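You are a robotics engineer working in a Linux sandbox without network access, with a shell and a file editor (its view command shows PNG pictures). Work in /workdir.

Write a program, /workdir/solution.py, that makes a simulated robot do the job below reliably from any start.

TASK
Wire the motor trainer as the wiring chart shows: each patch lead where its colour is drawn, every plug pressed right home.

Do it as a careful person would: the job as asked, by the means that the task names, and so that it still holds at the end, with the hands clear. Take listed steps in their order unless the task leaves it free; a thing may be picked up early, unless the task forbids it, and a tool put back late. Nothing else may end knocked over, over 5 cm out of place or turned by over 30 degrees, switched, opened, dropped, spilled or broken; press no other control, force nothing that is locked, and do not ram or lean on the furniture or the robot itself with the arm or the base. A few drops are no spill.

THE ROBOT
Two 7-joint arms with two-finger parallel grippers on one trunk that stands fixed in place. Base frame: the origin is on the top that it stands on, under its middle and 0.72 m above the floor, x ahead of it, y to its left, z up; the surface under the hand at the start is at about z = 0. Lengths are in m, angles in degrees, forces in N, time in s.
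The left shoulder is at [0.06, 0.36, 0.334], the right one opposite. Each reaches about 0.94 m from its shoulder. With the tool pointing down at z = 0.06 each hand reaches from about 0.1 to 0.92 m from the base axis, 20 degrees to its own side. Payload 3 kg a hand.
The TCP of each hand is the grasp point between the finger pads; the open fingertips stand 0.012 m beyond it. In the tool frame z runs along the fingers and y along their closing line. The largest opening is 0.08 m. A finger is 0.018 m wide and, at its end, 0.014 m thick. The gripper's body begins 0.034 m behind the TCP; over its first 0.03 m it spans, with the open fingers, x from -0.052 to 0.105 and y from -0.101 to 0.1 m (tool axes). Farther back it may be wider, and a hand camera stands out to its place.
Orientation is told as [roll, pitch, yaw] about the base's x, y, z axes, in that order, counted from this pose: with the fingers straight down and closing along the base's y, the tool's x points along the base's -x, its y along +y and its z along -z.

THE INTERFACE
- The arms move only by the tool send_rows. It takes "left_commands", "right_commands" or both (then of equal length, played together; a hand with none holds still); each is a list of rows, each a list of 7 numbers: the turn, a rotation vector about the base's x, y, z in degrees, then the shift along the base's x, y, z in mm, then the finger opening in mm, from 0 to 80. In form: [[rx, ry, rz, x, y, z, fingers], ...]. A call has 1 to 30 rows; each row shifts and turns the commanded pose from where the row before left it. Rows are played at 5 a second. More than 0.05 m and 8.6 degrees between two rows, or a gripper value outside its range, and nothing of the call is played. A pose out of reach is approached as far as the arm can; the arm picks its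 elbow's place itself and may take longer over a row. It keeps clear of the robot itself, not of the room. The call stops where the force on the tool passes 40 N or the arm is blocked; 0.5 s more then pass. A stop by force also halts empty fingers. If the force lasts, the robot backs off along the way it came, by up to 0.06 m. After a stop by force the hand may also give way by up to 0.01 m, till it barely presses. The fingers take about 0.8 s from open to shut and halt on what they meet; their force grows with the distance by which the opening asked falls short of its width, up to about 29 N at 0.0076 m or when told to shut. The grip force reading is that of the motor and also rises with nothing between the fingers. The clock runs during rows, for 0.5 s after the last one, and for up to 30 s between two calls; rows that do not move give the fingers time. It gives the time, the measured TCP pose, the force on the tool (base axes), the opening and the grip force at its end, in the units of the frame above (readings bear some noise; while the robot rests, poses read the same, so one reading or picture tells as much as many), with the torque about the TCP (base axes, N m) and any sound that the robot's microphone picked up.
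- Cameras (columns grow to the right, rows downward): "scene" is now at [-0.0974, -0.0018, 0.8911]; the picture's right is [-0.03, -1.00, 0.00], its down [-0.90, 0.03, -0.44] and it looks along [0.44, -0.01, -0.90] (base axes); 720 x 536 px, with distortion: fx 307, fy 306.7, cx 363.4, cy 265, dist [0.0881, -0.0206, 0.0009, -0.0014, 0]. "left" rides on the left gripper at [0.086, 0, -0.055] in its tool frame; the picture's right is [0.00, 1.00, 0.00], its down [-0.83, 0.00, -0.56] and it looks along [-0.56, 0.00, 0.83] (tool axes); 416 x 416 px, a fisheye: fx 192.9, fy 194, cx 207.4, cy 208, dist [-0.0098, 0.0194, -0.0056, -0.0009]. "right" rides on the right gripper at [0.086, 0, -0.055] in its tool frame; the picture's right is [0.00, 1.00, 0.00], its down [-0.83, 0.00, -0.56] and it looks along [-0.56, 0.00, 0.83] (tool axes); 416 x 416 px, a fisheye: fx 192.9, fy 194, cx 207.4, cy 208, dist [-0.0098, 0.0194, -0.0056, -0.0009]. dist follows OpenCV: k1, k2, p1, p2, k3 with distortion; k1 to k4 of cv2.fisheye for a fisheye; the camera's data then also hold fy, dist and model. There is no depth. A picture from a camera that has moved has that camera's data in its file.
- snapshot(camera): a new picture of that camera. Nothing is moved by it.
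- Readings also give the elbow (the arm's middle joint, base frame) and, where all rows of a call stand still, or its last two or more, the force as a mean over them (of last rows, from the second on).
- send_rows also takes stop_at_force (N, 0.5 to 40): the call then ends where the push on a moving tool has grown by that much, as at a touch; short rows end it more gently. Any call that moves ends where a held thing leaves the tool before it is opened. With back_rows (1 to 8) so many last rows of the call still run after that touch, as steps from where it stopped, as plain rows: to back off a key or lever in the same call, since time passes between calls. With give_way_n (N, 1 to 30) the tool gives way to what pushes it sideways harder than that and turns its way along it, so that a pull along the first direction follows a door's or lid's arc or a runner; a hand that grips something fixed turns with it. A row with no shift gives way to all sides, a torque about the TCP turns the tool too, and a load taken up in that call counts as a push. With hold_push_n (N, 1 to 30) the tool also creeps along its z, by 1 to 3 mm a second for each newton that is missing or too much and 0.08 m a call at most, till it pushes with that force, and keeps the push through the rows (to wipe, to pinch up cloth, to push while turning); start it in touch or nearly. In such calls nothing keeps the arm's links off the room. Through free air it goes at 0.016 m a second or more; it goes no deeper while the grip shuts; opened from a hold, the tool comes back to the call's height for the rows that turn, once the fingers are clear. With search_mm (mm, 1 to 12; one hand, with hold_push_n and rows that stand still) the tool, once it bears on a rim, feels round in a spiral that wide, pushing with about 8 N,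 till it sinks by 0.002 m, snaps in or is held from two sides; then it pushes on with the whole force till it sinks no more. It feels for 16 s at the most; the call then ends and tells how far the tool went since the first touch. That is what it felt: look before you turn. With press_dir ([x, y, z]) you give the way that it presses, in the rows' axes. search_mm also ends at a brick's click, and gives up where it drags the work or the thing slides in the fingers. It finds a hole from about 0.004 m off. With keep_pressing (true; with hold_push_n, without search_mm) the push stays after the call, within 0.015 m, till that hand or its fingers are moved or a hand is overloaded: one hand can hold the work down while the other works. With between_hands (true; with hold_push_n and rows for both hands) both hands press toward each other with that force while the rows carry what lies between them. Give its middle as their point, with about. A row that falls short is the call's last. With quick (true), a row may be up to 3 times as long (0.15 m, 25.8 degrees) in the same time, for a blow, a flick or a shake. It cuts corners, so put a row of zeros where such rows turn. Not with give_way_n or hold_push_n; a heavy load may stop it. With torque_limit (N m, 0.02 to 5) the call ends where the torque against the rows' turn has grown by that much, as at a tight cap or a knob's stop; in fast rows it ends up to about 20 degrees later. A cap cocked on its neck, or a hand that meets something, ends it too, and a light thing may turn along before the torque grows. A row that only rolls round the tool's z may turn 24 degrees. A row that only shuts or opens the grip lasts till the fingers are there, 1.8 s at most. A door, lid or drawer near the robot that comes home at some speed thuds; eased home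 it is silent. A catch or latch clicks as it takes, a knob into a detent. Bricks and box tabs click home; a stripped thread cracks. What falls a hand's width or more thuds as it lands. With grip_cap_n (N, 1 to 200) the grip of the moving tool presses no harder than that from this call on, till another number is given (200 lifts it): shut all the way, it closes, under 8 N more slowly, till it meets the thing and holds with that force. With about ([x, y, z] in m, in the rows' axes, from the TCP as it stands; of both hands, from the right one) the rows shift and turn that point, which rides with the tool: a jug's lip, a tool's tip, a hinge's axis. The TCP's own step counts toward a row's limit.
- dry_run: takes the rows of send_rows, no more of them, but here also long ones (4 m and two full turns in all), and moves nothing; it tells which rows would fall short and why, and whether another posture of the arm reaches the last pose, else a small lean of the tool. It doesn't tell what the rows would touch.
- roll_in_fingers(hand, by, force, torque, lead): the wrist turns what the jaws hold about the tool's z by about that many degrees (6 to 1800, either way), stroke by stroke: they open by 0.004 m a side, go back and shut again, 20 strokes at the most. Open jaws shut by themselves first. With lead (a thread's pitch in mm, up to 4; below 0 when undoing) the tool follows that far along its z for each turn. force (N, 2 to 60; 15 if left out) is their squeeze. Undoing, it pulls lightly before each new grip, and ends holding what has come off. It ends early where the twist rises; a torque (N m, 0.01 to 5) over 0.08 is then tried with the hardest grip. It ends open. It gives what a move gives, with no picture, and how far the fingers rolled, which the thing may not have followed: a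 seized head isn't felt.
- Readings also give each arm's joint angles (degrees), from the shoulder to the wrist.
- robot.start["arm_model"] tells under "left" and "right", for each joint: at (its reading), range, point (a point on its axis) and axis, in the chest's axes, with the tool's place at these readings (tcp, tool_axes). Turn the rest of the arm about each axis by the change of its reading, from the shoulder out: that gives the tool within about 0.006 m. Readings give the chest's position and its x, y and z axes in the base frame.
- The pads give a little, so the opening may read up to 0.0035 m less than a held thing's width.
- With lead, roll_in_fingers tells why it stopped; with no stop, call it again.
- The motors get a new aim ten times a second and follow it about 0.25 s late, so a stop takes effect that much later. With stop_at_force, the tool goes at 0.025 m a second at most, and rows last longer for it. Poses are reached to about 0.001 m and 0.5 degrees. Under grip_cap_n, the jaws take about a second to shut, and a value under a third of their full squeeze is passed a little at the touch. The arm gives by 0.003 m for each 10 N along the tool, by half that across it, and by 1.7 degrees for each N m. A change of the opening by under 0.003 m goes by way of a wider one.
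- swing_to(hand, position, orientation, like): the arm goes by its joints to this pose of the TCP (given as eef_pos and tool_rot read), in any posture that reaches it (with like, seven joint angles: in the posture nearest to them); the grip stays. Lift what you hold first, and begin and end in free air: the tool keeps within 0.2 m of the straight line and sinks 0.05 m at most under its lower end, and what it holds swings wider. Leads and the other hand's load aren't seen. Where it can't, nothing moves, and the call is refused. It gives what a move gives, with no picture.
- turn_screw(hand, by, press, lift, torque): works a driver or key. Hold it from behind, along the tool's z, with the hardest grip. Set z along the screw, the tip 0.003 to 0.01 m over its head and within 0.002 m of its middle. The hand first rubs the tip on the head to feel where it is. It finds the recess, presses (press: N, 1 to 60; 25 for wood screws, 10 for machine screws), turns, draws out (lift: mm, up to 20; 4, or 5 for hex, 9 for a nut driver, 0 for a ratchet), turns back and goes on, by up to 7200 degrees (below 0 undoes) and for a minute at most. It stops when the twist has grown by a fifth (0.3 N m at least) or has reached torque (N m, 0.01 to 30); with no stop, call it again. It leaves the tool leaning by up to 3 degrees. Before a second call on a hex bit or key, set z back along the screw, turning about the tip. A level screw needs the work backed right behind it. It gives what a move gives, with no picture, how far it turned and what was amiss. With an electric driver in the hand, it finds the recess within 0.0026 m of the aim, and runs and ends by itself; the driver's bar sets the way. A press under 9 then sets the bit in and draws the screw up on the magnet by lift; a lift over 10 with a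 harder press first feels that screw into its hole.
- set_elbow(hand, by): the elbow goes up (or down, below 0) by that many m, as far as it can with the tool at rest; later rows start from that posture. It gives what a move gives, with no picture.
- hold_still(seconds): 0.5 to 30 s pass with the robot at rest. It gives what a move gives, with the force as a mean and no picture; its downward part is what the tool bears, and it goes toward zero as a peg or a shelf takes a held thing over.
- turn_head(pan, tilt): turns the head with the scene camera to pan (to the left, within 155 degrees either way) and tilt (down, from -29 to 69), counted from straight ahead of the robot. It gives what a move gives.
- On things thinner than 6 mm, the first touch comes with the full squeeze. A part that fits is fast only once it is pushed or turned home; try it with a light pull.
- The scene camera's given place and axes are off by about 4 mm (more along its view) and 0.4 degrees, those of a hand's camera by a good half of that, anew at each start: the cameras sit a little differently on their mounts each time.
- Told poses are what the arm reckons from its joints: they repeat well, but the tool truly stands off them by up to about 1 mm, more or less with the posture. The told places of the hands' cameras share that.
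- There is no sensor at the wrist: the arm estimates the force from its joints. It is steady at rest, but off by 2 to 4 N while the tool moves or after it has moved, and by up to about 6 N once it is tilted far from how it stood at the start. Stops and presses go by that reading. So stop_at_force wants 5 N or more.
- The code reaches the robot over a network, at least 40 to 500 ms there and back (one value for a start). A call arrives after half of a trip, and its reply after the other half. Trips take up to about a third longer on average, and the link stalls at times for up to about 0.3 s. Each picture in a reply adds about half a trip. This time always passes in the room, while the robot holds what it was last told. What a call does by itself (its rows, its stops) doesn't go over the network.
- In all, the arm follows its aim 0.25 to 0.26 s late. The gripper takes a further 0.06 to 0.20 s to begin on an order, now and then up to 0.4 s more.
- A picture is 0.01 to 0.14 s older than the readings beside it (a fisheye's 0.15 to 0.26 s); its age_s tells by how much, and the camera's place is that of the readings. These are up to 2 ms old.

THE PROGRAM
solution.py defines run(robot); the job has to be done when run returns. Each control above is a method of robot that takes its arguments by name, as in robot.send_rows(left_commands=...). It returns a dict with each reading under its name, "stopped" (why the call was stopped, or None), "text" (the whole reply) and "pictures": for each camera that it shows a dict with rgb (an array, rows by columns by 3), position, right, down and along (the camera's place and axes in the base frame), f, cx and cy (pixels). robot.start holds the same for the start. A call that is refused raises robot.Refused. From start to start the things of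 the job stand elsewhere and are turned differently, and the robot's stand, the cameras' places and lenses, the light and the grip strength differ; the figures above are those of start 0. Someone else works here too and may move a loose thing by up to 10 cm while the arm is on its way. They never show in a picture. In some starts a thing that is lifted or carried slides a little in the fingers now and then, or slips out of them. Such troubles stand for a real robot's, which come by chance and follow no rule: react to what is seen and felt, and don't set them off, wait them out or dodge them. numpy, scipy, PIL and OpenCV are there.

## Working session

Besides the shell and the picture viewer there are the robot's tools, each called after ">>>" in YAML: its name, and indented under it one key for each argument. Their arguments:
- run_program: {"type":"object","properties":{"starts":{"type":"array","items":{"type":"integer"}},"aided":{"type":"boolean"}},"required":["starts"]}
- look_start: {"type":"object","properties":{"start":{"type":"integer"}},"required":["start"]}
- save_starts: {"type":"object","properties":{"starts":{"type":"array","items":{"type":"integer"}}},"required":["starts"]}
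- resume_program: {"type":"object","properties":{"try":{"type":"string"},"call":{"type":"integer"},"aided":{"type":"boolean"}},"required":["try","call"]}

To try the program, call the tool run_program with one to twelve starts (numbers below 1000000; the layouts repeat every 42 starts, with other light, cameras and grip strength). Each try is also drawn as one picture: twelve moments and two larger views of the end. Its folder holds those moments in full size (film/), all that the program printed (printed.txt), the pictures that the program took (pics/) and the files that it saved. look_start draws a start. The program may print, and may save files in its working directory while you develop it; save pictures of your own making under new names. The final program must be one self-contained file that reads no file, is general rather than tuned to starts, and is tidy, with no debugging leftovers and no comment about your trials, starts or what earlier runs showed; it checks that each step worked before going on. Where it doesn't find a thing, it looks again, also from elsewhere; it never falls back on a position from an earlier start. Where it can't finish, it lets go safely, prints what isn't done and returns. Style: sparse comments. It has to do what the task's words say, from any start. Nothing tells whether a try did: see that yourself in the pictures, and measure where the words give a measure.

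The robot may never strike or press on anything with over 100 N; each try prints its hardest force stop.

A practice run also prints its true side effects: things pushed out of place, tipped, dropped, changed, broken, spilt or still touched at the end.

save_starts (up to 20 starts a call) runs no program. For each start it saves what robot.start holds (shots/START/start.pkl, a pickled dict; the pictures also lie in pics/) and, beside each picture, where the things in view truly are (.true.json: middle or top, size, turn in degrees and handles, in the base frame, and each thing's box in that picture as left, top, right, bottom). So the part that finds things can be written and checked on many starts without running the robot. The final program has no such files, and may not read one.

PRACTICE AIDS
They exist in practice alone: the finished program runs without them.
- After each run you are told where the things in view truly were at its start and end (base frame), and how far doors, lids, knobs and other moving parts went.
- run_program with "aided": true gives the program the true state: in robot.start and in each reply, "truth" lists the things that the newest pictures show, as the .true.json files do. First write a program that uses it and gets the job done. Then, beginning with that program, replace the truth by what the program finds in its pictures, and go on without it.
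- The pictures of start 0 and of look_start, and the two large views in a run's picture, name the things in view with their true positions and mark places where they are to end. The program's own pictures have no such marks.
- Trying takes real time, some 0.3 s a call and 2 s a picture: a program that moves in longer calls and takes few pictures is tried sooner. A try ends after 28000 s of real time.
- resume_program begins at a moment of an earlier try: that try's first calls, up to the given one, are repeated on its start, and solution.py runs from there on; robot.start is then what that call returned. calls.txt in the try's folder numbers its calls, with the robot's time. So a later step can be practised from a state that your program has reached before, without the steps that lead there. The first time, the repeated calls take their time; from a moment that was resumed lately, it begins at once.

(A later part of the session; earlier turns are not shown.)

```bash
cd /workdir && cat src/c_motion.py
```

```text
class Mover:
    """Plans and plays the arms' moves and keeps the latest readings."""

    def __init__(self, robot):
        self.robot = robot
        self.now = robot.start
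        self.arms = {h: Arm(robot.start, h) for h in HANDS}
        self.room = Room([arm.points[0] for arm in self.arms.values()])
        self.opening = {h: self.gap(h) for h in HANDS}
        self.aim = {h: self.pose(h) for h in HANDS}
        self.rng = np.random.default_rng(0)

    def pose(self, hand):
        return np.array(self.now[hand + "_eef_pos"]), from_rpy(self.now[hand + "_tool_rot"])

    def joints(self, hand):
        return np.radians(self.now[hand + "_joint angles"])

    def gap(self, hand):
        return self.now[hand + "_finger_gap"]

    def force(self, hand):
        return np.array(self.now.get(hand + "_mean force", self.now[hand + "_ft_force"]))

    def clearance(self, hand, Q, gap=None, other=None, meeting=False, skip=None):
        """Free space round the arm at postures Q. The fingers count with 1 cm more than they have."""
        gap = self.opening[hand] if gap is None else gap
        P, r = self.arms[hand].spheres(Q, gap)
        d = np.minimum(self.room.distance(P[:, :-2], skip), P[:, :-2, 2]) - r[:-2]
        d[:, :N_HAND] += 0.01 * FINGERS
        d[:, N_HAND:] -= 0.008
        own = norm(P[:, :N_HAND + 2, None] - P[:, None, -4:]) - r[:N_HAND + 2, None] - r[-4:] - 0.008
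        free = np.minimum(d.min(1), own.min((1, 2)))
        if other is False:
            return free
        other = self.joints(OTHER[hand]) if other is None else other
        P2, r2 = self.arms[OTHER[hand]].spheres(np.atleast_2d(other), self.opening[OTHER[hand]])
        square = (P * P).sum(2)[:, :, None] + (P2 * P2).sum(2)[:, None] - 2 * P @ np.swapaxes(P2, 1, 2)
        between = np.sqrt(np.abs(square)) - r[:, None] - r2 - 0.016
        if meeting:
            between[:, :N_HAND, :N_HAND] = 1
        return np.minimum(free, between.min((1, 2)))

    def postures(self, hand, poses, near=None, **around):
        """The best posture for each pose, with its cost (infinite where there is none)."""
        arm = self.arms[hand]
        near = self.joints(hand) if near is None else near
        seeds = np.vstack([near, arm.seeds])
        n, k = len(poses), len(seeds)
        p = np.repeat([pose[0] for pose in poses], k, 0)
        R = np.repeat([pose[1] for pose in poses], k, 0)
        Q, margin = arm.ik(p, R, np.tile(seeds, (n, 1)))
        cost = np.full(n * k, np.inf)
        ok = np.flatnonzero((margin > 3) & (np.abs(Q[:, 2]) < 1.7))
        if len(ok):
            free = self.clearance(hand, Q[ok], **around)
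            ease = arm.awkwardness(Q[ok]) + 0.15 * norm(Q[ok] - near) + np.maximum(0.02 - free, 0) * 60
            cost[ok] = np.where(free > 0.003, ease, np.inf)
        best = cost.reshape(n, k).argmin(1) + k * np.arange(n)
        return Q[best], cost[best]

    def follow(self, hand, q, p, R):
        """The posture that a short straight move from q to (p, R) ends in, or None."""
        Q, margin = self.arms[hand].ik(p[None], R[None], q[None], steps=10, relax=False)
        return Q[0] if margin[0] > 2 and np.abs(Q[0] - q).max() < 1.3 else None

    def trace(self, hand, q, poses):
        """The postures that straight moves from q lead to, pose after pose, or None."""
        path = [q]
        for pose in poses:
            path.append(self.follow(hand, path[-1], *pose))
            if path[-1] is None:
                return None

    def lead_in(self, hand, poses, near, **around):
        """A posture at the first pose from which straight moves lead freely through the others, or None."""
        (q,), (cost,) = self.postures(hand, poses[:1], near, **around)
        path = self.trace(hand, q, poses[1:]) if np.isfinite(cost) else None
        return q if path is not None and self.clearance(hand, path, **around).min() > 0.003 else None

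    def rise(self, hand, height):
        """Goes straight up to a height, or as near to it as the arm can."""
        p, R = self.aim[hand]
        for z in np.arange(height, p[2] + 0.005, -0.04):
            path = self.trace(hand, self.joints(hand), [(p + (z - p[2]) * t * Z, R) for t in (0.3, 0.6, 1)])
            if path is not None:
                free = self.clearance(hand, path)
                if free.min() > min(free[0] - 0.002, 0.008):
                    self.shift(hand, (z - p[2]) * Z, step=0.03)
                    return

    def route(self, hand, goal, floor=0.0, anchor=None, reach=CORD, **around):
        """Postures to swing through, keeping the TCP over `floor` and within `reach` of `anchor`."""
        arm, start = self.arms[hand], self.joints(hand)
        t = np.linspace(0, 1, 13)[:, None]
        fade = np.clip(1 - 3 * t[:, 0], 0, 1)
        lack = 0.015 - np.clip(self.clearance(hand, np.array([start, goal]), **around) - 0.004, -0.03, 0.015)
        ends = arm.fk(np.array([start, goal]))[0]
        low = np.minimum(ends[:, 2] - 0.005, floor)
        far = None if anchor is None else np.maximum(norm(ends - anchor) + 0.003, reach).max()

        def passable(A, B, first=False, last=False):
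            A, B = np.broadcast_arrays(np.atleast_2d(A), np.atleast_2d(B))
            Q = A[:, None] * (1 - t) + B[:, None] * t
            tcp = arm.fk(Q.reshape(-1, 7))[0].reshape(len(A), len(t), 3)
            straight = tcp[:, :1] * (1 - t) + tcp[:, -1:] * t
            lowest = np.minimum(low[0] if first else floor, low[1] if last else floor)
            ok = tcp[..., 2].min(1) >= np.maximum(lowest, straight[..., 2].min(1) - 0.04)
            ok &= norm(tcp - straight).max(1) < 0.17
            if far is not None:
                ok &= norm(tcp - anchor).max(1) <= far
            if ok.any():
                free = self.clearance(hand, Q[ok].reshape(-1, 7), **around).reshape(-1, len(t))
                ok[ok] = (free >= 0.015 - first * fade * lack[0] - last * fade[::-1] * lack[1]).all(1)
            return ok

        if passable(start, goal, True, True)[0]:
            return [goal]
        for spread in (0.04, 0.08, 0.12, 0.04, 0.16, 0.2):
            share = np.clip(self.rng.uniform(-0.15, 1.15, (70, 1)), 0, 1)
            Q = start * (1 - share) + goal * share
            p = ends[0] * (1 - share) + ends[1] * share
            p = p + self.rng.normal(size=p.shape) * spread * 0.6 + Z * spread * (1 if far is None else 0.3)
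            vias, margin = arm.ik(p, arm.fk(Q)[1], Q, steps=12, relax=False)
            vias = vias[margin > 5]
            if not len(vias):
                continue
            A, B = vias[passable(start, vias, first=True)], vias[passable(vias, goal, last=True)]
            hop = norm(A[:, None] - B)
            length = norm(A - start)[:, None] + hop + (hop > 0) + norm(B - goal)
            i, j = np.unravel_index(np.argsort(length, None)[:60], length.shape)
            for k in np.flatnonzero(passable(A[i], B[j]))[:1] if len(i) else ():
                return [A[i[k]], goal] if hop[i[k], j[k]] == 0 else [A[i[k]], B[j[k]], goal]
        return None

    def swing(self, hand, goal, **limits):
        path = self.route(hand, goal, **limits)
        if path is None:
            raise Trouble(f"no free way for the {hand} arm")
        for q in path:
            p, R = (a[0] for a in self.arms[hand].fk(q[None])[:2])
            angles = Rotation.from_matrix(R @ DOWN).as_euler("xyz", degrees=True)
            try:
                self.now = self.robot.swing_to(hand=hand, position=p.tolist(), orientation=angles.tolist(),
                                               like=np.degrees(q).tolist())
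            except self.robot.Refused:
                self.line(hand, p, R)
            self.aim[hand] = (p, R)
            self.check_arrival(hand)

    def check_arrival(self, hand, slack=0.006):
        (p, R), (aim_p, aim_R) = self.pose(hand), self.aim[hand]
        if self.now["stopped"] or norm(p - aim_p) > slack or angle_between(R, aim_R) > 3:
            self.aim[hand] = (p, R)
            raise Trouble(f"the {hand} arm did not get where it was sent")

    def send(self, hand, rows, **options):
        rows = [[float(v) for v in row] for row in rows]
        try:
            self.now = self.robot.send_rows(**{hand + "_commands": rows}, **options)
        except self.robot.Refused as refusal:
            raise Trouble(str(refusal))
        self.opening[hand] = rows[-1][6] / 1000
        return self.now["stopped"]

    def line(self, hand, p, R=None, gap=None, step=0.025, rest=0, **options):
        """Moves straight. With a force stop among the options, tells whether it touched."""
        p0, R0 = self.aim[hand]
        R = R0 if R is None else R
        gap = 1000 * (self.opening[hand] if gap is None else gap)
        spin = Rotation.from_matrix(R @ R0.T).as_rotvec(degrees=True)
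        n = int(np.ceil(max(norm(p - p0) / step, norm(spin) / 7, 1)))
        rows = [[*spin / n, *(p - p0) * 1000 / n, gap]] * n + [[0] * 6 + [gap]] * rest
        for i in range(0, len(rows), 30):
            if self.send(hand, rows[i:i + 30], **options):
                break
        self.aim[hand] = (p, R)
        if "stop_at_force" in options and self.now["stopped"]:
            way = unit(p - p0)
            self.aim[hand] = (p0 + way * ((self.pose(hand)[0] - p0) @ way), R)
            return True
        self.check_arrival(hand, 0.012 if "stop_at_force" in options else 0.006)
        return False

    def through(self, hand, points, step):
        """Moves through points without stopping at them."""
        rows, (p, R) = [], self.aim[hand]
        for point in points:
            n = int(norm(point - p) / step) + 1
            rows += [[0, 0, 0, *(point - p) * 1000 / n, 1000 * self.opening[hand]]] * n
            p = point
        for i in range(0, len(rows), 30):
            if self.send(hand, rows[i:i + 30]):
                break
        self.aim[hand] = (p, R)
        self.check_arrival(hand)

    def shift(self, hand, by, **options):
        return self.line(hand, self.aim[hand][0] + by, **options)

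    def settle(self, hand):
        self.send(hand, [[0] * 6 + [1000 * self.opening[hand]]])

    def grip(self, hand, gap, **options):
        self.send(hand, [[0] * 6 + [1000 * gap]] * 2, **options)
        return self.gap(hand)
```

```bash
cd /workdir && cat src/b_vision.py
```

```text
def ramp(x, low, high):
    return np.clip((x - low) / (high - low), 0, 1)


def climb(score, x, spread, rounds=12, n=120):
    """Maximises a score that takes many guesses at once."""
    rng = np.random.default_rng(1)
    x, spread = np.array(x, float), np.array(spread, float)
    shape, best = np.diag(spread), x
    for _ in range(rounds):
        guesses = x + rng.normal(size=(n, len(x))) @ shape
        guesses[0], guesses[1] = x, best
        values = score(guesses)
        top = guesses[np.argsort(-values)[:n // 8]]
        best, value = top[0], values.max()
        steps = top - x
        cover = 0.3 * shape.T @ shape + 0.7 * steps.T @ steps / len(top) + np.diag(0.01 * spread + 1e-9) ** 2
        x, shape = top.mean(0), np.linalg.cholesky(cover).T
    return best, value


def box_depth(origin, rays, low, high):
    """How far rays go until they enter a box, and through which pair of faces."""
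    rays = np.where(np.abs(rays) < 1e-6, 1e-6, rays)
    a, b = (np.asarray(low) - origin) / rays, (np.asarray(high) - origin) / rays
    enter, leave = np.minimum(a, b), np.maximum(a, b).min(-1)
    depth = enter.max(-1)
    return np.where((depth < leave) & (depth > 0), depth, np.inf), enter.argmax(-1)


class Camera:
    """What is learnt about one camera: how it sits on its mount and what it shows as white."""

    def __init__(self):
        self.mount = np.zeros(6)
        self.white = np.ones(3)
        self.grid = None


class View:
    """A picture with its geometry. `robot` holds the spheres of the arms when it was taken."""

    def __init__(self, picture, camera, robot):
        self.picture, self.camera, self.robot = picture, camera, robot
        self.rgb = picture["rgb"].astype(np.float32)
        self.fisheye = picture.get("model") == "fisheye"
        self.f = np.array([picture["f"], picture.get("fy", picture["f"])])
        self.centre = np.array([picture["cx"], picture["cy"]])
        self.dist = np.array(picture.get("dist", [0] * 5), float)
        self.maps, self.depth, self.dark, self.printed = {}, None, None, None
        self.place(camera.mount)

    def place(self, mount):
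        axes = np.array([self.picture[k] for k in ("right", "down", "along")])
        self.position = self.picture["position"] + mount[:3] @ axes
        self.axes = Rotation.from_rotvec(mount[3:]).as_matrix().T @ axes
        return self

    def bend(self, q):
        d = self.dist
        if self.fisheye:
            r = norm(q[..., :2]) + 1e-12
            t = np.arctan2(r, q[..., 2])
            s = t * t
            return q[..., :2] * (t * (1 + s * (d[0] + s * (d[1] + s * (d[2] + s * d[3])))) / r)[..., None]
        a, b = np.moveaxis(q[..., :2] / np.maximum(q[..., 2:], 1e-3), -1, 0)
        s = a * a + b * b
        m = np.minimum(s, 3)
        k = 1 + m * (d[0] + m * (d[1] + m * d[4]))
        return np.stack([a * k + 2 * d[2] * a * b + d[3] * (s + 2 * a * a),
                         b * k + 2 * d[3] * a * b + d[2] * (s + 2 * b * b)], -1)

    def project(self, P):
        return self.bend((P - self.position) @ self.axes.T) * self.f + self.centre

    def local_rays(self, uv):
        want = (np.asarray(uv, float) - self.centre) / self.f
        guess = want
        for _ in range(6):
            r = norm(guess)[..., None] + 1e-12
            q = np.concatenate([guess * np.sin(r) / r, np.cos(r)] if self.fisheye else [guess, 1 + 0 * r], -1)
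            guess = guess + want - self.bend(q)
        return unit(q)

    def rays(self, uv):
        return self.local_rays(uv) @ self.axes

    def read(self, image, P):
        uv = np.clip(self.project(P), -5, 2000).astype(np.float32)
        flat = uv.reshape(-1, 2)
        padded = np.resize(flat, (len(flat) // 256 + 1, 256, 2))
        values = cv2.remap(image, padded[..., 0], padded[..., 1], cv2.INTER_LINEAR)
        return values.reshape(-1, *image.shape[2:])[:len(flat)].reshape(*uv.shape[:-1], *image.shape[2:])

    def blot(self, image, centres, radii, values):
        """Paints balls into an image."""
        ring = np.radians(np.arange(0, 360, 20))
        for centre, radius, value in zip(*np.broadcast_arrays(np.arange(len(centres)), radii, values)):
            way = centres[centre] - self.position
            away = norm(way)
            if away > 1.1 * radius and way @ self.axes[2] > away * (0.05 if self.fisheye else 0.3):
                a, b = frame(way, self.axes[0] + 0.3 * self.axes[1]).T[:2]
                rim = np.cos(ring)[:, None] * a + np.sin(ring)[:, None] * b
                rim = centres[centre] + rim * radius / np.sqrt(1 - (radius / away) ** 2)
                outline = np.clip(self.project(rim), -3000, 3000).round().astype(np.int32)
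                cv2.fillConvexPoly(image, outline, float(value))

    def survey(self, room):
        """Works out for each pixel how far off the known things are, and where they are dark or printed."""
        height, width = self.rgb.shape[:2]
        if self.camera.grid is None:
            pixels = np.stack(np.meshgrid(np.arange(width), np.arange(height)), -1)
            self.camera.grid = self.local_rays(pixels).astype(np.float32)
        rays = self.camera.grid[::2, ::2] @ self.axes
        board, dark = np.full(rays.shape[:2], np.inf), np.zeros(rays.shape[:2], bool)
        if room.chart is not None:
            foot, axes = room.chart_frame()
            half = CHART_WIDTH / 2
            board = box_depth((self.position - foot) @ axes, rays @ axes,
                              (0.008, -half, -0.02), (CHART_HEIGHT, half, -0.003))[0]
        depth = np.minimum(board, 9)
        if room.trainer is not None:
            origin, local = room.in_trainer_frame(self.position), rays @ turn(Z, room.trainer[2])
            low, high = TRAINER_HALF * [-1, -1, 0], TRAINER_HALF
            depth = np.minimum(depth, box_depth(origin, local, low, high)[0])
            reach, face = box_depth(origin, local, low - 0.0015, high + 0.0015)
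            dark = np.isfinite(reach) & (face != 2)
        self.depth, self.dark, self.printed = (
            cv2.resize(a.astype(np.float32), (width, height), interpolation=cv2.INTER_NEAREST)
            for a in (depth, dark, board == depth))
        if room.trainer is not None:
            self.blot(self.dark, room.on_trainer(LAYOUT), 0.0075, 1)
        centres, radii = self.robot
        away = norm(centres - self.position)
        order = np.argsort(-away)
        self.blot(self.depth, centres[order], radii[order], away[order])
        self.dark[self.depth < cv2.resize(depth, (width, height), interpolation=cv2.INTER_NEAREST) - 0.001] = 1
        if self.fisheye:
            self.depth[self.camera.grid[..., 2] < 0.46] = 0
        self.maps = {}
        return self

    def sees(self, P, slack=0.002):
        return self.read(self.depth, P) > norm(P - self.position) - slack

    def shade(self):
        if "shade" not in self.maps:
            rgb = self.rgb / self.camera.white.astype(np.float32)
            value = rgb.max(2)
            a, b = rgb[..., 0] - (rgb[..., 1] + rgb[..., 2]) / 2, 0.866 * (rgb[..., 1] - rgb[..., 2])
            bright = np.percentile(value[self.depth > 0][::7], 85)
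            self.maps["shade"] = np.degrees(np.arctan2(b, a)), np.hypot(a, b) / (value + 8), value / bright
        return self.maps["shade"]

    def likeness(self, colour):
        """From -1 to 1: how much each pixel has that colour. 0 where the picture cannot tell."""
        if colour not in self.maps:
            hue, saturation, value = self.shade()
            if colour == "black":
                ground = cv2.morphologyEx(value, cv2.MORPH_CLOSE, np.ones((29, 29), np.uint8)) + 0.01
                like = ramp(value / np.minimum(ground, 0.75), 0.8, 0.42) * ramp(saturation, 0.4, 0.26)
                like = np.minimum(like, 1 - 0.5 * self.dark)
            else:
                centre, full = HUES[colour]
                off = (hue - centre + 180) % 360 - 180
                below, above = {"red": (25, 11), "orange": (11, 12), "yellow": (13, 25)}.get(colour, (25, 25))
                like = ramp(off, -below - 3, 3 - below) * ramp(off, above + 3, above - 3)
                like *= ramp(saturation, 0.22 if colour == "blue" else 0.1, 0.9 * full) * ramp(value, 0.12, 0.22)
            self.maps[colour] = (2 * like - 1).astype(np.float32)
        return self.maps[colour]


def flat_grid(xs, ys, z):
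    return np.stack(np.meshgrid(xs, ys, [z], indexing="ij"), -1)[:, :, 0]


def place_layout(pose):
    return np.c_[LAYOUT, np.zeros(len(LAYOUT))] @ turn(Z, pose[2]).T + [pose[0], pose[1], RING_TOP]


def find_trainer(view):
    """The pose (x, y, yaw) at which the twelve sockets fall on dark spots, or None."""
    step, pad = 0.002, 70
    xs, ys = np.arange(0.1, 0.68, step), np.arange(-0.35, 0.38, step)
    grey = np.log(view.read(view.rgb, flat_grid(xs, ys, RING_TOP)).max(2) + 10)
    spots = cv2.morphologyEx(grey, cv2.MORPH_BLACKHAT, np.ones((13, 13), np.uint8))
    spots = cv2.GaussianBlur(spots, (0, 0), 2.0) - cv2.GaussianBlur(spots, (0, 0), 5.0)
    spots = np.pad(np.sqrt(np.clip(spots, 0, 0.25)), pad)
    best, pose = 2.6, None
    for yaw in np.arange(-36, 36.1, 1.5):
        offsets = np.round(place_layout((0, 0, yaw))[:, :2] / step).astype(int) + pad
        total = sum(spots[i:i + len(xs), j:j + len(ys)] for i, j in offsets)
        i, j = np.unravel_index(total.argmax(), total.shape)
        if total[i, j] > best:
            best, pose = total[i, j], np.array([xs[i], ys[j], yaw])
    return pose


def find_socket(view, near):
    """The middle of the dark ring next to `near`, or None if it is not seen whole."""
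    steps = np.arange(-30, 31) * 0.0004
    patch = flat_grid(steps, steps, 0)
    radius, grey = norm(patch), view.rgb.max(2)
    for turns in range(5):
        values = view.read(grey, near + patch)
        light = np.percentile(values, 80) + 1
        weight = np.maximum(ramp(values, 0.8 * light, 0.5 * light), (radius < 0.004) * (turns > 1))
        weight = weight * (radius < (0.011 if turns < 2 else 0.0083)) + 1e-9
        near = near + (patch * weight[..., None]).sum((0, 1)) / weight.sum()
    whole = 6.3 < np.sqrt(weight.sum() * 0.16 / np.pi) < 7.6 and view.sees(near + patch[::10, ::10] * 0.6, 0.02).all()
    return near if whole else None


def calibrate(views, trainer):
    """Finds the mount of the views' camera and the trainer's pose. Returns the pose, or None."""
    camera = views[0].camera
    x = np.r_[camera.mount, trainer]
    for _ in range(2):
        seen = []
        for view in views:
            view.place(x[:6])
            found = [(i, find_socket(view, P)) for i, P in enumerate(place_layout(x[6:]))]
            seen += [(view, [i for i, P in found if P is not None],
                      view.project(np.reshape([P for _, P in found if P is not None], (-1, 3))))]
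        if sum(len(which) >= 5 for _, which, _ in seen) < min(3, len(views)):
            return None

        def errors(x):
            sockets = place_layout(x[6:])
            pixels = [(view.place(x[:6]).project(sockets[which]) - uv).ravel() for view, which, uv in seen]
            return np.concatenate(pixels + [0.3 * x[:3] / 0.004, 0.3 * x[3:6] / 0.008])

        fit = least_squares(errors, x, loss="soft_l1", f_scale=0.3, x_scale=[0.001] * 8 + [0.3])
        x = fit.x
    if np.median(np.abs(fit.fun)) > 0.6:
        return None
    camera.mount = x[:6]
    for view in views:
        view.place(camera.mount)
    return x[6:]


def learn_white(view, room):
    face = room.on_trainer(flat_grid(np.linspace(-0.07, 0.05, 20), np.linspace(-0.1, 0.1, 20), 0)[..., :2])
    white = np.median(view.read(view.rgb, face).reshape(-1, 3), 0) + 1
    view.camera.white = white / white.mean()


def chart_dots(poses):
    """The twelve dots for each chart pose (x, y, yaw)."""
    up = CHART_MIDDLE + CHART_SCALE * LAYOUT[:, 0]
    lean, yaw = np.radians(CHART_LEAN), np.radians(poses[:, 2:])
    back, left = up * np.sin(lean), CHART_SCALE * LAYOUT[:, 1]
    return np.stack([poses[:, :1] + back * np.cos(yaw) - left * np.sin(yaw),
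                     poses[:, 1:2] + back * np.sin(yaw) + left * np.cos(yaw), up * np.cos(lean) + 0 * yaw], -1)


def find_chart(view):
    """The pose at which the chart's dots fall on spots of ink, or None."""
    size = 0.0085 * view.f[0] / norm(view.position - [0.55, 0, 0.14])
    ink = -np.log((view.rgb / view.camera.white).min(2) + 20).astype(np.float32)
    spots = cv2.GaussianBlur(ink, (0, 0), 0.7 * size) - cv2.GaussianBlur(ink, (0, 0), 1.6 * size)
    spots = np.sqrt(np.clip(spots, 0, 0.25))

    def score(poses):
        return view.read(spots, chart_dots(poses)).mean(1)

    poses = np.stack(np.meshgrid(np.arange(0.38, 0.64, 0.007), np.arange(-0.2, 0.3, 0.007),
                                 np.arange(-36, 37, 4.0)), -1).reshape(-1, 3)
    starts = poses[np.argsort(-score(poses))[:3]]
    pose, value = max((climb(score, start, (0.004, 0.004, 2)) for start in starts), key=lambda fit: fit[1])
    return pose if value > 0.28 else None


def read_chart(view, pose):
    """The two sockets of each colour, or None if the dots are not plain to see."""
    dots = chart_dots(pose[None])[0]
    around = np.array([(0, 0, 0), (0, 1, 0), (0, -1, 0), (0.5, 0, 0.87), (-0.5, 0, -0.87)]) * 0.002
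    likeness = np.array([view.read(view.likeness(c), dots[:, None] + around).mean(1) for c in COLOURS])
    slots, chosen = linear_sum_assignment(-np.repeat(likeness, 2, 0))
    if (likeness[slots // 2, chosen] <= likeness.max(0)[chosen] - 1e-6).any() or likeness.max(0).min() < -0.4:
        return None
    return {colour: [NAMES[j] for j in chosen[2 * i:2 * i + 2]] for i, colour in enumerate(COLOURS)}


def plug_outline():
    """Points on a plug's outline: along, across, rim bulge, outward (across, along), weight."""
    rows = [(a, s * RADIUS, 0, s, 0, 0.46 / 12) for a in np.linspace(-0.002, 0.002 - BODY, 6) for s in (-1, 1)]
    for angle in np.radians([30, 55, 125, 150]):
        rows += [(0, RADIUS * np.cos(angle), RADIUS * np.sin(angle), 0.5 * np.cos(angle), 1, 0.34 / 4)]
    rows += [(-BODY - a, s * 0.003, 0, s, 0, 0.2 / 4) for a in (0.0045, 0.007) for s in (-1, 1)]
    return np.array(rows).T


OUTLINE = plug_outline()


def plug_evidence(clues, F, U, blur=0.0):
    """How well plugs with faces F and pins along U fit the clues (pairs of a view and a likeness).

    Gives the sum of the evidence and the most that it could be for what is in sight.
    """
    along, across, bulge, out_across, out_along, weight = (a[:, None] for a in OUTLINE)
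    spine = F[:, None] + along * U[:, None]
    total, most = 0, 0
    for view, like in clues:
        sight = spine - view.position
        pixel = norm(sight)[..., None] / view.f[0]
        sight = unit(sight)
        side = unit(np.cross(U[:, None], sight))
        ahead = np.cross(sight, side)
        end_on = np.abs((sight * U[:, None]).sum(2, keepdims=True))
        edge = spine + across * side + bulge * end_on * ahead
        step = np.maximum(blur, np.clip(1.3 * pixel, 0.0009, 0.003)) * (out_across * side + out_along * ahead)
        core = spine + 0.4 * across * side - 0.002 * out_along * ahead
        inner, outer, core = view.read(like, np.stack([edge - step, edge + step, core]))
        seen = view.sees(edge) * weight[:, 0] * np.minimum(0.0014 / pixel[..., 0], 1)
        total = total + (seen * (0.4 * (inner - outer) + 0.3 * core - 0.1 - 0.5 * end_on[..., 0] ** 8)).sum(1)
        most = most + seen.sum(1)
    return total, most


def cord_evidence(clues, F, U):
    """From -1 to 1: whether a cord leaves the rear end rather than the pin."""
    total, most = 0, 1e-6
    for view, like in clues:
        side = unit(np.cross(U, F - view.position))[:, None]
        for along, sign in ((-0.040, 1), (-0.046, 1), (0.012, -1), (0.021, -1)):
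            P = (F + along * U)[:, None] + side * np.linspace(-1, 1, 5)[:, None] * (0.003 if sign > 0 else 0.002)
            seen = view.sees(P[:, 2])
            total, most = total + sign * seen * view.read(like, P).max(1), most + seen
    return total / most


def tilted(u, angles):
    """Directions turned from u sideways and upward by small angles (radians)."""
    up, side = frame(u, Z if abs(u[2]) < 0.9 else X).T[:2]
    return unit(u + angles[:, :1] * side + angles[:, 1:] * up)


class Plug:
    def __init__(self, face, pin, score=0.0):
        self.face, self.pin, self.score = face, pin, score

    def at(self, along):
        return self.face + np.multiply.outer(along, self.pin)

    @property
    def middle(self):
        return self.at(-BODY / 2)


def resting(room, F, U):
    """Favours plugs that lie on the table or the trainer, and forbids plugs inside them."""
    ends = F[:, None] + np.array([PIN, 0, -BODY])[:, None] * U[:, None]
    over = np.minimum(ends[..., 2], room.trainer_distance(ends))
    over = over - np.array([0.002, RADIUS, RADIUS]) * np.sqrt(1.0001 - U[:, 2:] ** 2)
    lowest = over.min(1)
    return np.minimum(lowest, 0) * 60 - 0.1 * ramp(lowest, 0, 0.008) - 0.1 * ramp(np.abs(U[:, 2]), 0, 0.5)


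def fit_plug(clues, plug, room):
    def unpack(x):
        U = tilted(plug.pin, x[:, 3:])
        return plug.middle + x[:, :3] + U * BODY / 2, U

    def score(x, blur):
        return plug_evidence(clues, *unpack(x), blur)[0] + resting(room, *unpack(x))

    x, _ = climb(lambda x: score(x, 0.002), np.zeros(5), [0.002] * 3 + [0.15] * 2, 5, 80)
    x, _ = climb(lambda x: score(x, 0), x, [0.001] * 3 + [0.08] * 2, 7, 80)
    F, U = unpack(x[None])
    total, most = plug_evidence(clues, F, U)
    score = total / np.maximum(most + 0.1, 0.8) + resting(room, F, U) + 0.15 * (cord_evidence(clues, F, U) - 0.7)
    return Plug(F[0], U[0], float(score[0]))


def thick_spots(clues, room, within, heights):
    """Points at these heights where the colour is as thick as a plug's body."""
    seeds = []
    for view, like in clues:
        row, column = np.nonzero((like > 0.3) & (view.depth > 0.07))
        rays = view.camera.grid[row, column] @ view.axes
        rays = rays[rays[:, 2] < -0.15]
        P = view.position + rays[:, None] * ((heights - view.position[2]) / rays[:, 2:])[..., None]
        seeds.append(P[view.sees(P)])
    P = np.concatenate(seeds)
    P = P[np.unique(np.round(P / 0.003), axis=0, return_index=True)[1]]
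    P = P[within(P) & (room.distance(P) > 0.002)]
    ring = np.exp(2j * np.pi * np.arange(8) / 8)
    star = np.r_[0, 0.003 * ring[::2], 0.012 * ring][:, None]
    total, most = np.zeros(len(P)), 0.3 if len(heights) < 3 else 1.0
    for view, like in clues:
        side = unit(np.cross(P - view.position, view.axes[1]))
        up = unit(np.cross(P - view.position, side))
        values = view.read(like, P[:, None] + star.real * side[:, None] + star.imag * up[:, None])
        seen = view.sees(P)
        total, most = total + seen * (values[:, :5].mean(1) - np.maximum(values[:, 5:].mean(1) + 0.3, 0)), most + seen
    thick, picked = total / most, []
    while len(picked) < 40 and len(P) and thick.max() > 0.1:
        picked.append(P[thick.argmax()])
        thick[norm(P - picked[-1]) < 0.007] = -9
    return picked


def find_plugs(views, colour, room, within, count=2, known=()):
    """Loose plugs of a colour other than the known ones. `within` tells for points whether to look there."""
    clues = [(view, np.minimum(view.likeness(colour), 1 - view.printed)) for view in views]

    def explain(plug):
        for view, like in clues:
            blank = np.zeros_like(like)
            view.blot(blank, plug.at(np.linspace(-0.003, -BODY, 8)), 0.0065, 1)
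            like[blank > 0] = np.minimum(like[blank > 0], 0)

    for plug in known:
        explain(plug)
    level = [turn(Z, yaw) @ X for yaw in range(0, 360, 12)]
    steep = [turn(Z, yaw) @ turn(Y, dip) @ X for dip, step in ((0, 20), (30, 24), (-30, 24), (60, 45))
             for yaw in range(0, 360, step)] + [-Z]
    searches = [(np.array([RADIUS, SOCKET_TOP + RADIUS]), level, 0.55)]
    if len(views) > 1:
        searches.append((np.arange(0.008, 0.12, 0.004), steep, 0.45))
    plugs = []
    for heights, ways, enough in searches:
        spots = thick_spots(clues, room, within, heights) if len(plugs) < count else []
        if not spots:
            continue
        U = np.tile(ways, (len(spots) * 3, 1))
        F = np.repeat(spots * 3, len(ways), 0) + U * np.repeat([0.009, 0.014, 0.019], len(U) // 3)[:, None]
        total, most = plug_evidence(clues, F, U, 0.0025)
        value = total / (most + 0.3) + np.maximum(resting(room, F, U), -0.25) + 0.1 * cord_evidence(clues, F, U)
        middles, fits = F - U * BODY / 2, []
        while len(fits) < 2 * count + 2 and value.max() > 0.15:
            i = value.argmax()
            fits.append(fit_plug(clues, Plug(F[i], U[i]), room))
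            for middle, pin in ((middles[i], U[i]), (fits[-1].middle, fits[-1].pin)):
                value[(norm(middles - middle) < 0.012) & (U @ pin > -0.3)] = -9
        for plug in sorted(fits, key=lambda p: -p.score):
            total, most = plug_evidence(clues, plug.face[None], plug.pin[None])
            if len(plugs) < count and min(plug.score, total[0] / (most[0] + 1e-6) + 0.1) > enough:
                plugs.append(plug)
                explain(plug)
    return plugs
```

```bash
cd /workdir && sed -n 1,400p src/d_task.py
```

```text
PARKED = np.radians([25, -20, -90, 103, -18, 82, 0])
HOLD, LEAN, STANDOFF = 0.021, 15.0, 0.06
TABLE = flat_grid(np.arange(0.04, 0.62, 0.0015), np.arange(-0.44, 0.52, 0.0015), 0.003)
Grasp = namedtuple("Grasp", "cost hand q p R gap down plug")


def holding(held, face, pin, side):
    """The tool pose that puts a held plug at (face, pin), with the fingers closing along `side`."""
    R = frame(pin, side) @ frame(held.pin, Y).T
    return face - R @ held.face, R


def moved(plug, p, R):
    return Plug(p + R @ plug.face, R @ plug.pin, plug.score)


def relative(plug, p, R):
    return Plug((plug.face - p) @ R, plug.pin @ R, plug.score)


def finger_corners(gap):
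    return np.array([(x, s * y, 0.012) for x in (-0.009, 0.009) for s in (-1, 1) for y in (gap / 2, gap / 2 + 0.014)])


UPRIGHT = Plug(HOLD * turn(Y, LEAN) @ Z, turn(Y, LEAN) @ Z)


class Job(Mover):
    def __init__(self, robot):
        super().__init__(robot)
        self.cameras = {name: Camera() for name in ("scene", *HANDS)}
        self.wiring = {}
        self.trainer_for = {}
        self.loose = {colour: [] for colour in COLOURS}
        self.strewn = {colour: np.zeros(TABLE.shape[:2], bool) for colour in COLOURS}
        self.views = []
        self.held = {}
        self.width = {}
        self.missed = []
        self.failures = dict.fromkeys(COLOURS, 0)

    # Looking

    def view_of(self, picture, name):
        arms = [self.arms[h].spheres(self.joints(h)[None], self.gap(h)) for h in HANDS]
        robot = np.concatenate([centres[0] for centres, _ in arms]), np.concatenate([radii for _, radii in arms])
        return View(picture, self.cameras[name], robot).survey(self.room)

    def look(self, name):
        return self.view_of(self.robot.snapshot(camera=name)["pictures"][name], name)

    def parked(self, hand):
        return norm(self.pose(hand)[0] - self.arms[hand].fk(PARKED[None])[0][0]) < 0.02

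    def park(self, hand):
        if not self.parked(hand):
            self.swing(hand, PARKED, floor=0.2)

    def look_from(self, hand, q):
        self.park(OTHER[hand])
        self.swing(hand, q, floor=0.17)
        self.settle(hand)
        return self.look(hand)

    def viewpoint(self, target, away=0.24, along=-Z, earlier=()):
        """A hand and a posture from which its camera sees the target well, and not as it was seen before."""
        poses, costs = [], []
        for _ in range(300):
            sight = unit(along + np.r_[self.rng.normal(size=2) * 0.35, 0])
            R = frame(sight, heading(self.rng.uniform(0, 360))) @ turn(Y, self.rng.uniform(0, 28))
            eye = target - away * sight
            if self.room.distance(target + np.linspace(0.2, 1, 10)[:, None] * (eye - target)).min() > 0.003:
                repeat = max([0] + [1 - norm(unit(target - view.position) - sight) / 0.5 for view in earlier])
                poses.append((eye - R @ [0.086, 0, -0.055], R))
                costs.append(8 * (1 - sight @ unit(along)) + 2 * (1 + R[2, 2]) + 0.4 * R[0, 0] + 3 * repeat)
        order = np.argsort(costs)
        for batch in (order[:10], order[10:40], order[40:120]):
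            best = (np.inf, None, None)
            for hand in HANDS if len(batch) else ():
                Q, cost = self.postures(hand, [poses[i] for i in batch], other=PARKED)
                cost += np.array(costs)[batch] + 0.5 * self.parked(hand)
                if cost.min() < best[0]:
                    best = (cost.min(), hand, Q[cost.argmin()])
            if best[1]:
                return best[1:]
        raise Trouble("no place to look from")

    def study(self):
        """Finds the trainer and the chart, reads the chart and measures the cameras on the sockets."""
        room = self.room
        view = self.view_of(self.robot.start["pictures"]["scene"], "scene")
        for head in (None, None, (0, 60), (10, 52), (-10, 66)):
            room.trainer = find_trainer(view)
            if room.trainer is not None:
                learn_white(view, room)
            room.chart = find_chart(view)
            if self.parked("left") and room.trainer is not None and room.chart is not None:
                self.wiring = read_chart(view.survey(room), room.chart)
                if self.wiring:
                    break
            for hand in HANDS:
                if room.chart is None:
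                    self.shift(hand, Z * max(0.36 - self.pose(hand)[0][2], 0))
                self.park(hand)
            if head:
                self.now = self.robot.turn_head(pan=head[0], tilt=head[1])
            view = self.look("scene")
        else:
            raise Trouble("the trainer or its chart could not be made out")
        for hand in HANDS:
            self.measure_camera(hand)
        room.trainer = np.mean(list(self.trainer_for.values()), 0)
        for colour in COLOURS:
            self.loose[colour] = []
        for side in (1, -1):
            self.views = self.views[-1:]
            self.survey(room.on_trainer((-0.06, 0.23 * side), 0), away=0.27)
            for colour in COLOURS:
                if len(self.loose[colour]) < 2:
                    self.loose[colour] += self.search(colour, self.loose[colour])

    def measure_camera(self, hand):
        side = 1 if hand == "left" else -1
        views = []
        for yaw, pitch, height in ((0, 20, 0.17), (-60 * side, 20, 0.15), (0, 0, 0.15), (80 * side, 20, 0.15),
                                   (30, 10, 0.2), (-30, 10, 0.2), (0, 25, 0.14)):
            poses = []
            for change in (0, 15, -15, 30, -30):
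                R = turn(Z, self.room.trainer[2] + yaw + change) @ turn(Y, pitch) @ DOWN
                for back in (0.01 + 0.002 * (20 - pitch), -0.02):
                    poses.append((self.room.on_trainer((0, 0), height) - back * unit(R[:, 0] * [1, 1, 0]), R))
            Q, cost = self.postures(hand, poses, other=PARKED)
            cost += 0.15 * np.arange(len(poses))
            if np.isfinite(cost.min()):
                views.append(self.look_from(hand, Q[cost.argmin()]))
            if len(views) >= 4:
                seen = find_trainer(views[0])
                pose = calibrate(views, self.room.trainer if seen is None else seen)
                if pose is not None:
                    self.room.trainer = self.trainer_for[hand] = pose
                    learn_white(views[0], self.room)
                    self.views = [views[0].survey(self.room)]
                    return
        raise Trouble(f"the {hand} camera does not show the sockets")

    def survey(self, target, **options):
        """Looks at a part of the table and notes where cords lie."""
        view = self.look_from(*self.viewpoint(target, earlier=self.views, **options))
        self.views = self.views[-2:] + [view]
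        near = norm(TABLE - view.position) < 0.36
        near[near] = view.sees(TABLE[near]) & (self.room.trainer_distance(TABLE[near]) > 0.003)
        for colour in COLOURS:
            self.strewn[colour][near] = view.read(view.likeness(colour), TABLE[near]) > -0.2

    def inspect(self):
        """Looks at the sockets from three sides and notes which hold their plugs. Returns those that stand proud."""
        views, proud = [], []
        for along in ((0.25, -0.75, -1), (0.7, 0, -1), (0.25, 0.75, -1)):
            with suppress(Trouble):
                place = self.viewpoint(self.room.on_trainer((0, 0)), 0.24, np.array(along), views)
                views.append(self.look_from(*place))
        heights = np.arange(0, 0.014, 0.001)
        for colour, names in self.wiring.items():
            for name in names:
                socket = self.room.socket(name)
                clues = [(v, v.likeness(colour)) for v in views if unit(v.position - socket)[2] < 0.93]
                if clues:
                    total, most = plug_evidence(clues, socket + heights[:, None] * Z, np.tile(-Z, (len(heights), 1)))
                    fit = total / (most + 0.2)
                    note(name, colour, round(fit.max(), 2), fit.argmax(), round(most[0], 2))
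                    if fit.max() < -0.1:
                        self.room.filled.pop(name, None)
                    elif fit.max() > 0.25:
                        self.room.filled[name] = colour
                        proud += [name] * (fit.max() > fit[:4].max() + 0.06)
        self.views = views
        return proud

    def seated(self, colour):
        return [name for name in self.wiring[colour] if name in self.room.filled]

    def cord_length(self, colour):
        return max(CORD, 2.25 * norm(np.subtract(*(SOCKETS[name] for name in self.wiring[colour]))))

    def hanging(self, colour):
        """The height at which a lead is carried with its other plug hanging clear of everything."""
        return self.cord_length(colour) + 0.17

    def search(self, colour, known=()):
        seated = [Plug(self.room.socket(name), -Z) for name in self.seated(colour)]
        known = [*known, *seated]

        def within(P):
            ok = (P[:, 1] > -0.42) & (P[:, 0] > 0.02) & (norm(P[:, :2] - self.room.trainer[:2]) < 0.6)
            for plug in known:
                ok &= norm(P - plug.middle) < self.cord_length(colour) + 0.06
            return ok

        return find_plugs(self.views, colour, self.room, within, 2 - len(known), known)

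    def locate(self, colour):
        """Looks for a lead's loose plugs, first where they were last seen and then all round."""
        seated = self.seated(colour)
        places = [self.room.on_trainer(xy, z) for xy, z in (
            ((-0.03, 0.22), 0), ((-0.03, -0.22), 0), ((0, 0), 0.04), ((-0.17, 0), 0), ((0.08, 0.2), 0),
            ((0.08, -0.2), 0), ((-0.12, 0.35), 0), ((-0.1, -0.33), 0))]
        marks = TABLE[self.strewn[colour]]
        if self.loose[colour]:
            last = np.mean([plug.middle for plug in self.loose[colour]], 0) * [1, 1, 0]
        else:
            last = np.median(marks, 0) if len(marks) else places[0]
        if seated:
            socket = self.room.socket(seated[0]) * [1, 1, 0]
            last = socket + unit(last - socket) * min(norm(last - socket), 0.85 * self.cord_length(colour))
        found = []
        for target in [last, last] + sorted(places, key=lambda place: norm(place - last)):
            if found:
                target = found[0].middle
            try:
                self.survey(target)
            except Trouble:
                continue
            before, found = found, self.search(colour)
            if len(found) + len(seated) == 2 or (found and before):
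                break
        self.loose[colour] = found
        return found

    def overlaid(self, colour):
        """How much the cords of other loose leads lie across this one."""
        under = self.strewn[colour]
        gaps = np.zeros_like(under)
        for angle in np.radians(np.arange(0, 180, 15)):
            ends = [np.round(n * np.array([np.cos(angle), np.sin(angle)])).astype(int) for n in (4, 7)]
            gaps |= np.all([np.roll(under, s * end, (0, 1)) for end in ends for s in (1, -1)], 0)
        return sum((gaps & ~under & self.strewn[c]).sum() for c in COLOURS if c != colour and not self.seated(c))

    # Picking up

    def grasp_poses(self, colour, plug, towing):
        """Ways to take a plug from the side that leave room for the fingers, with their costs."""
        u = plug.pin
        if not towing and u[2] < -0.4 and min(plug.at(PIN)[2], self.room.trainer_distance(plug.at(PIN))) < 0.012:
            return []
        downward = frame(u, -Z if abs(u[2]) < 0.97 else X)[:, 0]
        rolls = [0] if plug.at(0.01)[2] < 0.009 else [0, 15, -15, 35, -35, 60, -60, 90, -90]
        if towing:
            styles = list(product((1, -1), (0, -12, -24, -36, 12, 24, 36, 48)))
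        else:
            styles = [(1, lean) for lean in (0, -10, -20, -32, 6, 12, 20, 27)] + [(-1, lean) for lean in (-8, -18, -32)]
        rows = []
        for roll, (way, lean), bite in product(rolls, styles, (0.007, 0.0054, 0.0044, 0.0036, 0.003)):
            down = turn(u, roll) @ downward
            c, s = np.cos(np.radians(lean)), np.sin(np.radians(lean))
            R = frame(c * down + s * u, way * u)
            lowest = plug.face + (bite - 0.012 * c - 0.009 * abs(s)) * down
            spots = [(0.003 + 0.009 * c - 0.012 * s + (bite + RADIUS) * max(s / c, 0), (0.022, 0.015, 0.01))]
            spots += [(along - 0.009 * s, (0.024, 0.017)) for along in (-0.006, -0.02) if towing]
            cost = abs(lean) / 25 + abs(roll) / 60 + (0.007 - bite) * 100 + (0 if towing or way > 0 else 0.5)
            rows += [(cost + (gaps[0] - gap) * 50 + 0.4 * (towing and along > 0), lowest + along * u, R, gap, down)
                     for along, gaps in spots for gap in gaps]
        others = [other.at(np.arange(0.012, -0.03, -0.004)) for plugs in self.loose.values() for other in plugs
                  if 0.006 < norm(other.middle - plug.middle) < 0.1]
        others = np.concatenate(others + [np.full((1, 3), 9.0)])
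        cords = TABLE[np.any([self.strewn[c] for c in COLOURS if c != colour and not self.seated(c)]
                             + [np.zeros_like(self.strewn[colour])], 0)]
        cords = cords[norm(cords - plug.face) < 0.06]
        shapes = {gap: (hand_spheres(gap)[FINGERS], finger_corners(gap)) for gap in {row[3] for row in rows}}
        cost, p, R, gap = (np.array([row[i] for row in rows]) for i in range(4))
        balls, corners = (np.array([shapes[g][i] for g in gap]) for i in range(2))
        P, tips = (p[:, None] + a[..., :3] @ np.swapaxes(R, 1, 2) for a in (balls, corners))
        floor = np.minimum(tips[..., 2], self.room.trainer_distance(tips)).min(1)
        free = (self.room.distance(P) - balls[..., 3]).min(1)
        beside = (norm(P[:, :, None] - others).min(2) - balls[..., 3] - RADIUS).min(1)
        local = np.abs((cords - p[:, None]) @ R)
        caught = ((local[..., 0] < 0.01) & (local[..., 1] < gap[:, None] / 2 + 0.014) & (local[..., 2] < 0.014)).sum(1)
        cost += np.maximum(0.003 - beside, 0) * 200 + 2 * ramp(caught, 2, 12)
        for point in self.missed:
            cost += 2.5 * (norm(p - point) < 0.009)
        cost[(floor < 0.0007) | (free < 0.0012) | (beside < -0.001)] = np.inf
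        best = {}
        for i in np.argsort(cost)[:np.isfinite(cost).sum()]:
            best.setdefault(R[i].tobytes(), (cost[i], *rows[i][1:]))
        return list(best.values())

    def plan_grasp(self, colour, plug, hands, towing=False):
        options = self.grasp_poses(colour, plug, towing)[:24]
        best = None
        for hand in hands if options else ():
            Q, costs = self.postures(hand, [o[1:3] for o in options], gap=0.022, other=PARKED)
            costs += [o[0] for o in options]
            for i in np.argsort(costs)[:np.isfinite(costs).sum()]:
                _, p, R, gap, down = options[i]
                q = self.follow(hand, Q[i], p - 0.06 * down, R)
                if q is not None and self.clearance(hand, q[None], gap, PARKED)[0] > 0.003:
                    if best is None or costs[i] < best.cost:
                        best = Grasp(costs[i], hand, q, p, R, gap, down, plug)
                    break
        return best

    def pick(self, colour, grasp, towing=False):
        """Takes a last look from just above, then grips and lifts the plug."""
        hand = grasp.hand
        self.park(OTHER[hand])
        for _ in range(3):
            if abs(self.opening[hand] - grasp.gap) > 0.001:
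                self.grip(hand, grasp.gap)
            self.swing(hand, grasp.q, floor=0.15)
            self.settle(hand)
            view = self.look(hand)
            clues = [(v, v.likeness(colour)) for v in self.views[-2:] + [view]]
            plug = fit_plug(clues, grasp.plug, self.room)
            total, most = plug_evidence(clues[-1:], plug.face[None], plug.pin[None])
            if total[0] < 0.45 * max(most[0], 0.5):
                self.views = [view]
                self.loose[colour] = self.search(colour)
                if not self.loose[colour]:
                    raise Trouble(f"the {colour} plug is not where it was")
                plug = min(self.loose[colour], key=lambda p: norm(p.face - grasp.plug.face))
            self.loose[colour] = [p for p in self.loose[colour] if norm(p.middle - plug.middle) > 0.01] + [plug]
            before, grasp = grasp, self.plan_grasp(colour, plug, [hand], towing)
            if grasp is None:
                raise Trouble(f"no room to take the {colour} plug")
            if norm(grasp.p - before.p) < 0.015 and np.abs(grasp.q - before.q)[3:].max() < 0.5:
                break
        else:
            raise Trouble(f"the {colour} plug could not be made out")
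        self.views = []
        self.missed.append(grasp.p)
        self.line(hand, grasp.p - 0.022 * grasp.down, grasp.R, grasp.gap)
        if self.line(hand, grasp.p, stop_at_force=7):
            if norm(self.pose(hand)[0] - grasp.p) > 0.002:
                raise Trouble(f"the fingers met something beside the {colour} plug")
            self.shift(hand, -0.0007 * grasp.down)
        width = self.width[hand] = self.grip(hand, 0)
        held = relative(plug, *self.pose(hand))
        by_pin = held.face @ held.pin < -0.005
        if not (0.0019 < width < 0.0052 if by_pin else 0.008 < width < 0.0135):
            raise Trouble(f"the {colour} plug was missed")
        self.missed.pop()
        self.loose[colour].remove(plug)
        self.held[hand] = Plug(held.face * [1, 0, 1], unit(held.pin * [1, 0, 1]))
        self.shift(hand, -0.04 * grasp.down)
        self.rise(hand, 0.11 if towing or self.seated(colour) else self.hanging(colour))
        self.check_hold(hand)

    def check_hold(self, hand):
        if self.gap(hand) < 0.0012:
            del self.held[hand]
            raise Trouble("a plug slipped out of the fingers")
        if abs(self.gap(hand) - self.width[hand]) > 0.002:
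            raise Trouble("a plug slid in the fingers")

    # Laying down

    def tether(self, colour):
        """The point that the far end of the cord is tied to, and how far from it a hand may go."""
        if self.seated(colour):
            return dict(anchor=self.room.socket(self.seated(colour)[0]) + 0.045 * Z,
                        reach=self.cord_length(colour) - 0.04)
        return {}

    def good_places(self, colour, places, ahead=0.03):
        """Of pairs of a cost and a lying plug, the plugs that are clear of things and easy to take, best first."""
        cords = np.any([self.strewn[c] for c in COLOURS if c != colour], 0)
        free = cv2.distanceTransform((~cords).astype(np.uint8), cv2.DIST_L2, 3) * 0.0015
        ranked = []
        for cost, plug in places:
            P = plug.at(np.arange(ahead, -0.05, -0.01))
            if (P[:, :2] > (0.12, -0.41)).all() and (P[:, :2] < (0.55, 0.45)).all() and self.room.distance(P).min() > 0.03:
                i, j = np.round((P - TABLE[0, 0])[:, :2] / 0.0015).astype(int).T
                ranked.append((cost + 3 * ramp(free[i, j], 0.035, 0.005).mean(), plug))
        rated = []
        for cost, plug in sorted(ranked, key=lambda pair: pair[0])[:40]:
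            grasp = self.plan_grasp(colour, plug, HANDS) if len(rated) < 8 else None
            if grasp:
                rated.append((cost + 0.5 * grasp.cost, plug))
        return [plug for _, plug in sorted(rated, key=lambda pair: pair[0])]

    def put_down(self, colour, hand):
        """Lays the held plug where it is easy to take by its pin."""
        held, tether = self.held[hand], self.tether(colour)
        here = moved(held, *self.pose(hand))
        root = tether["anchor"] if tether else self.loose[colour][0].at(-BODY) if self.loose[colour] else here.at(-0.15)
        places = []
        for _ in range(500):
            way = heading(self.rng.uniform(0, 360))
            away = self.rng.uniform(0.1, self.cord_length(colour) - (0.06 if tether else -0.12))
            face, bend = root * [1, 1, 0] + away * way + RADIUS * Z, self.rng.uniform(-60, 60)
            plug = Plug(face, turn(Z, bend) @ way)
            places.append((4 * norm(face - here.face) + (bend / 60) ** 2 + 0.3 * norm(plug.pin - here.pin), plug))
        for place in self.good_places(colour, places):
            side = np.cross(Z, place.pin)
            poses = [holding(held, place.face, turn(side, dip) @ place.pin, sign * side)
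                     for dip in (0, 15, 30, 45, 60) for sign in (1, -1)]
            p, R = next((pose for pose in poses if pose[1][2, 2] < -0.8), min(poses, key=lambda pose: pose[1][2, 2]))
            ends = np.r_[finger_corners(0.02), held.at(np.array([PIN, 0, -BODY]))] @ R.T + p
            p = p + Z * (0.002 - (ends[:, 2] - np.r_[[0] * 8, 0.002, RADIUS, RADIUS]).min())
```

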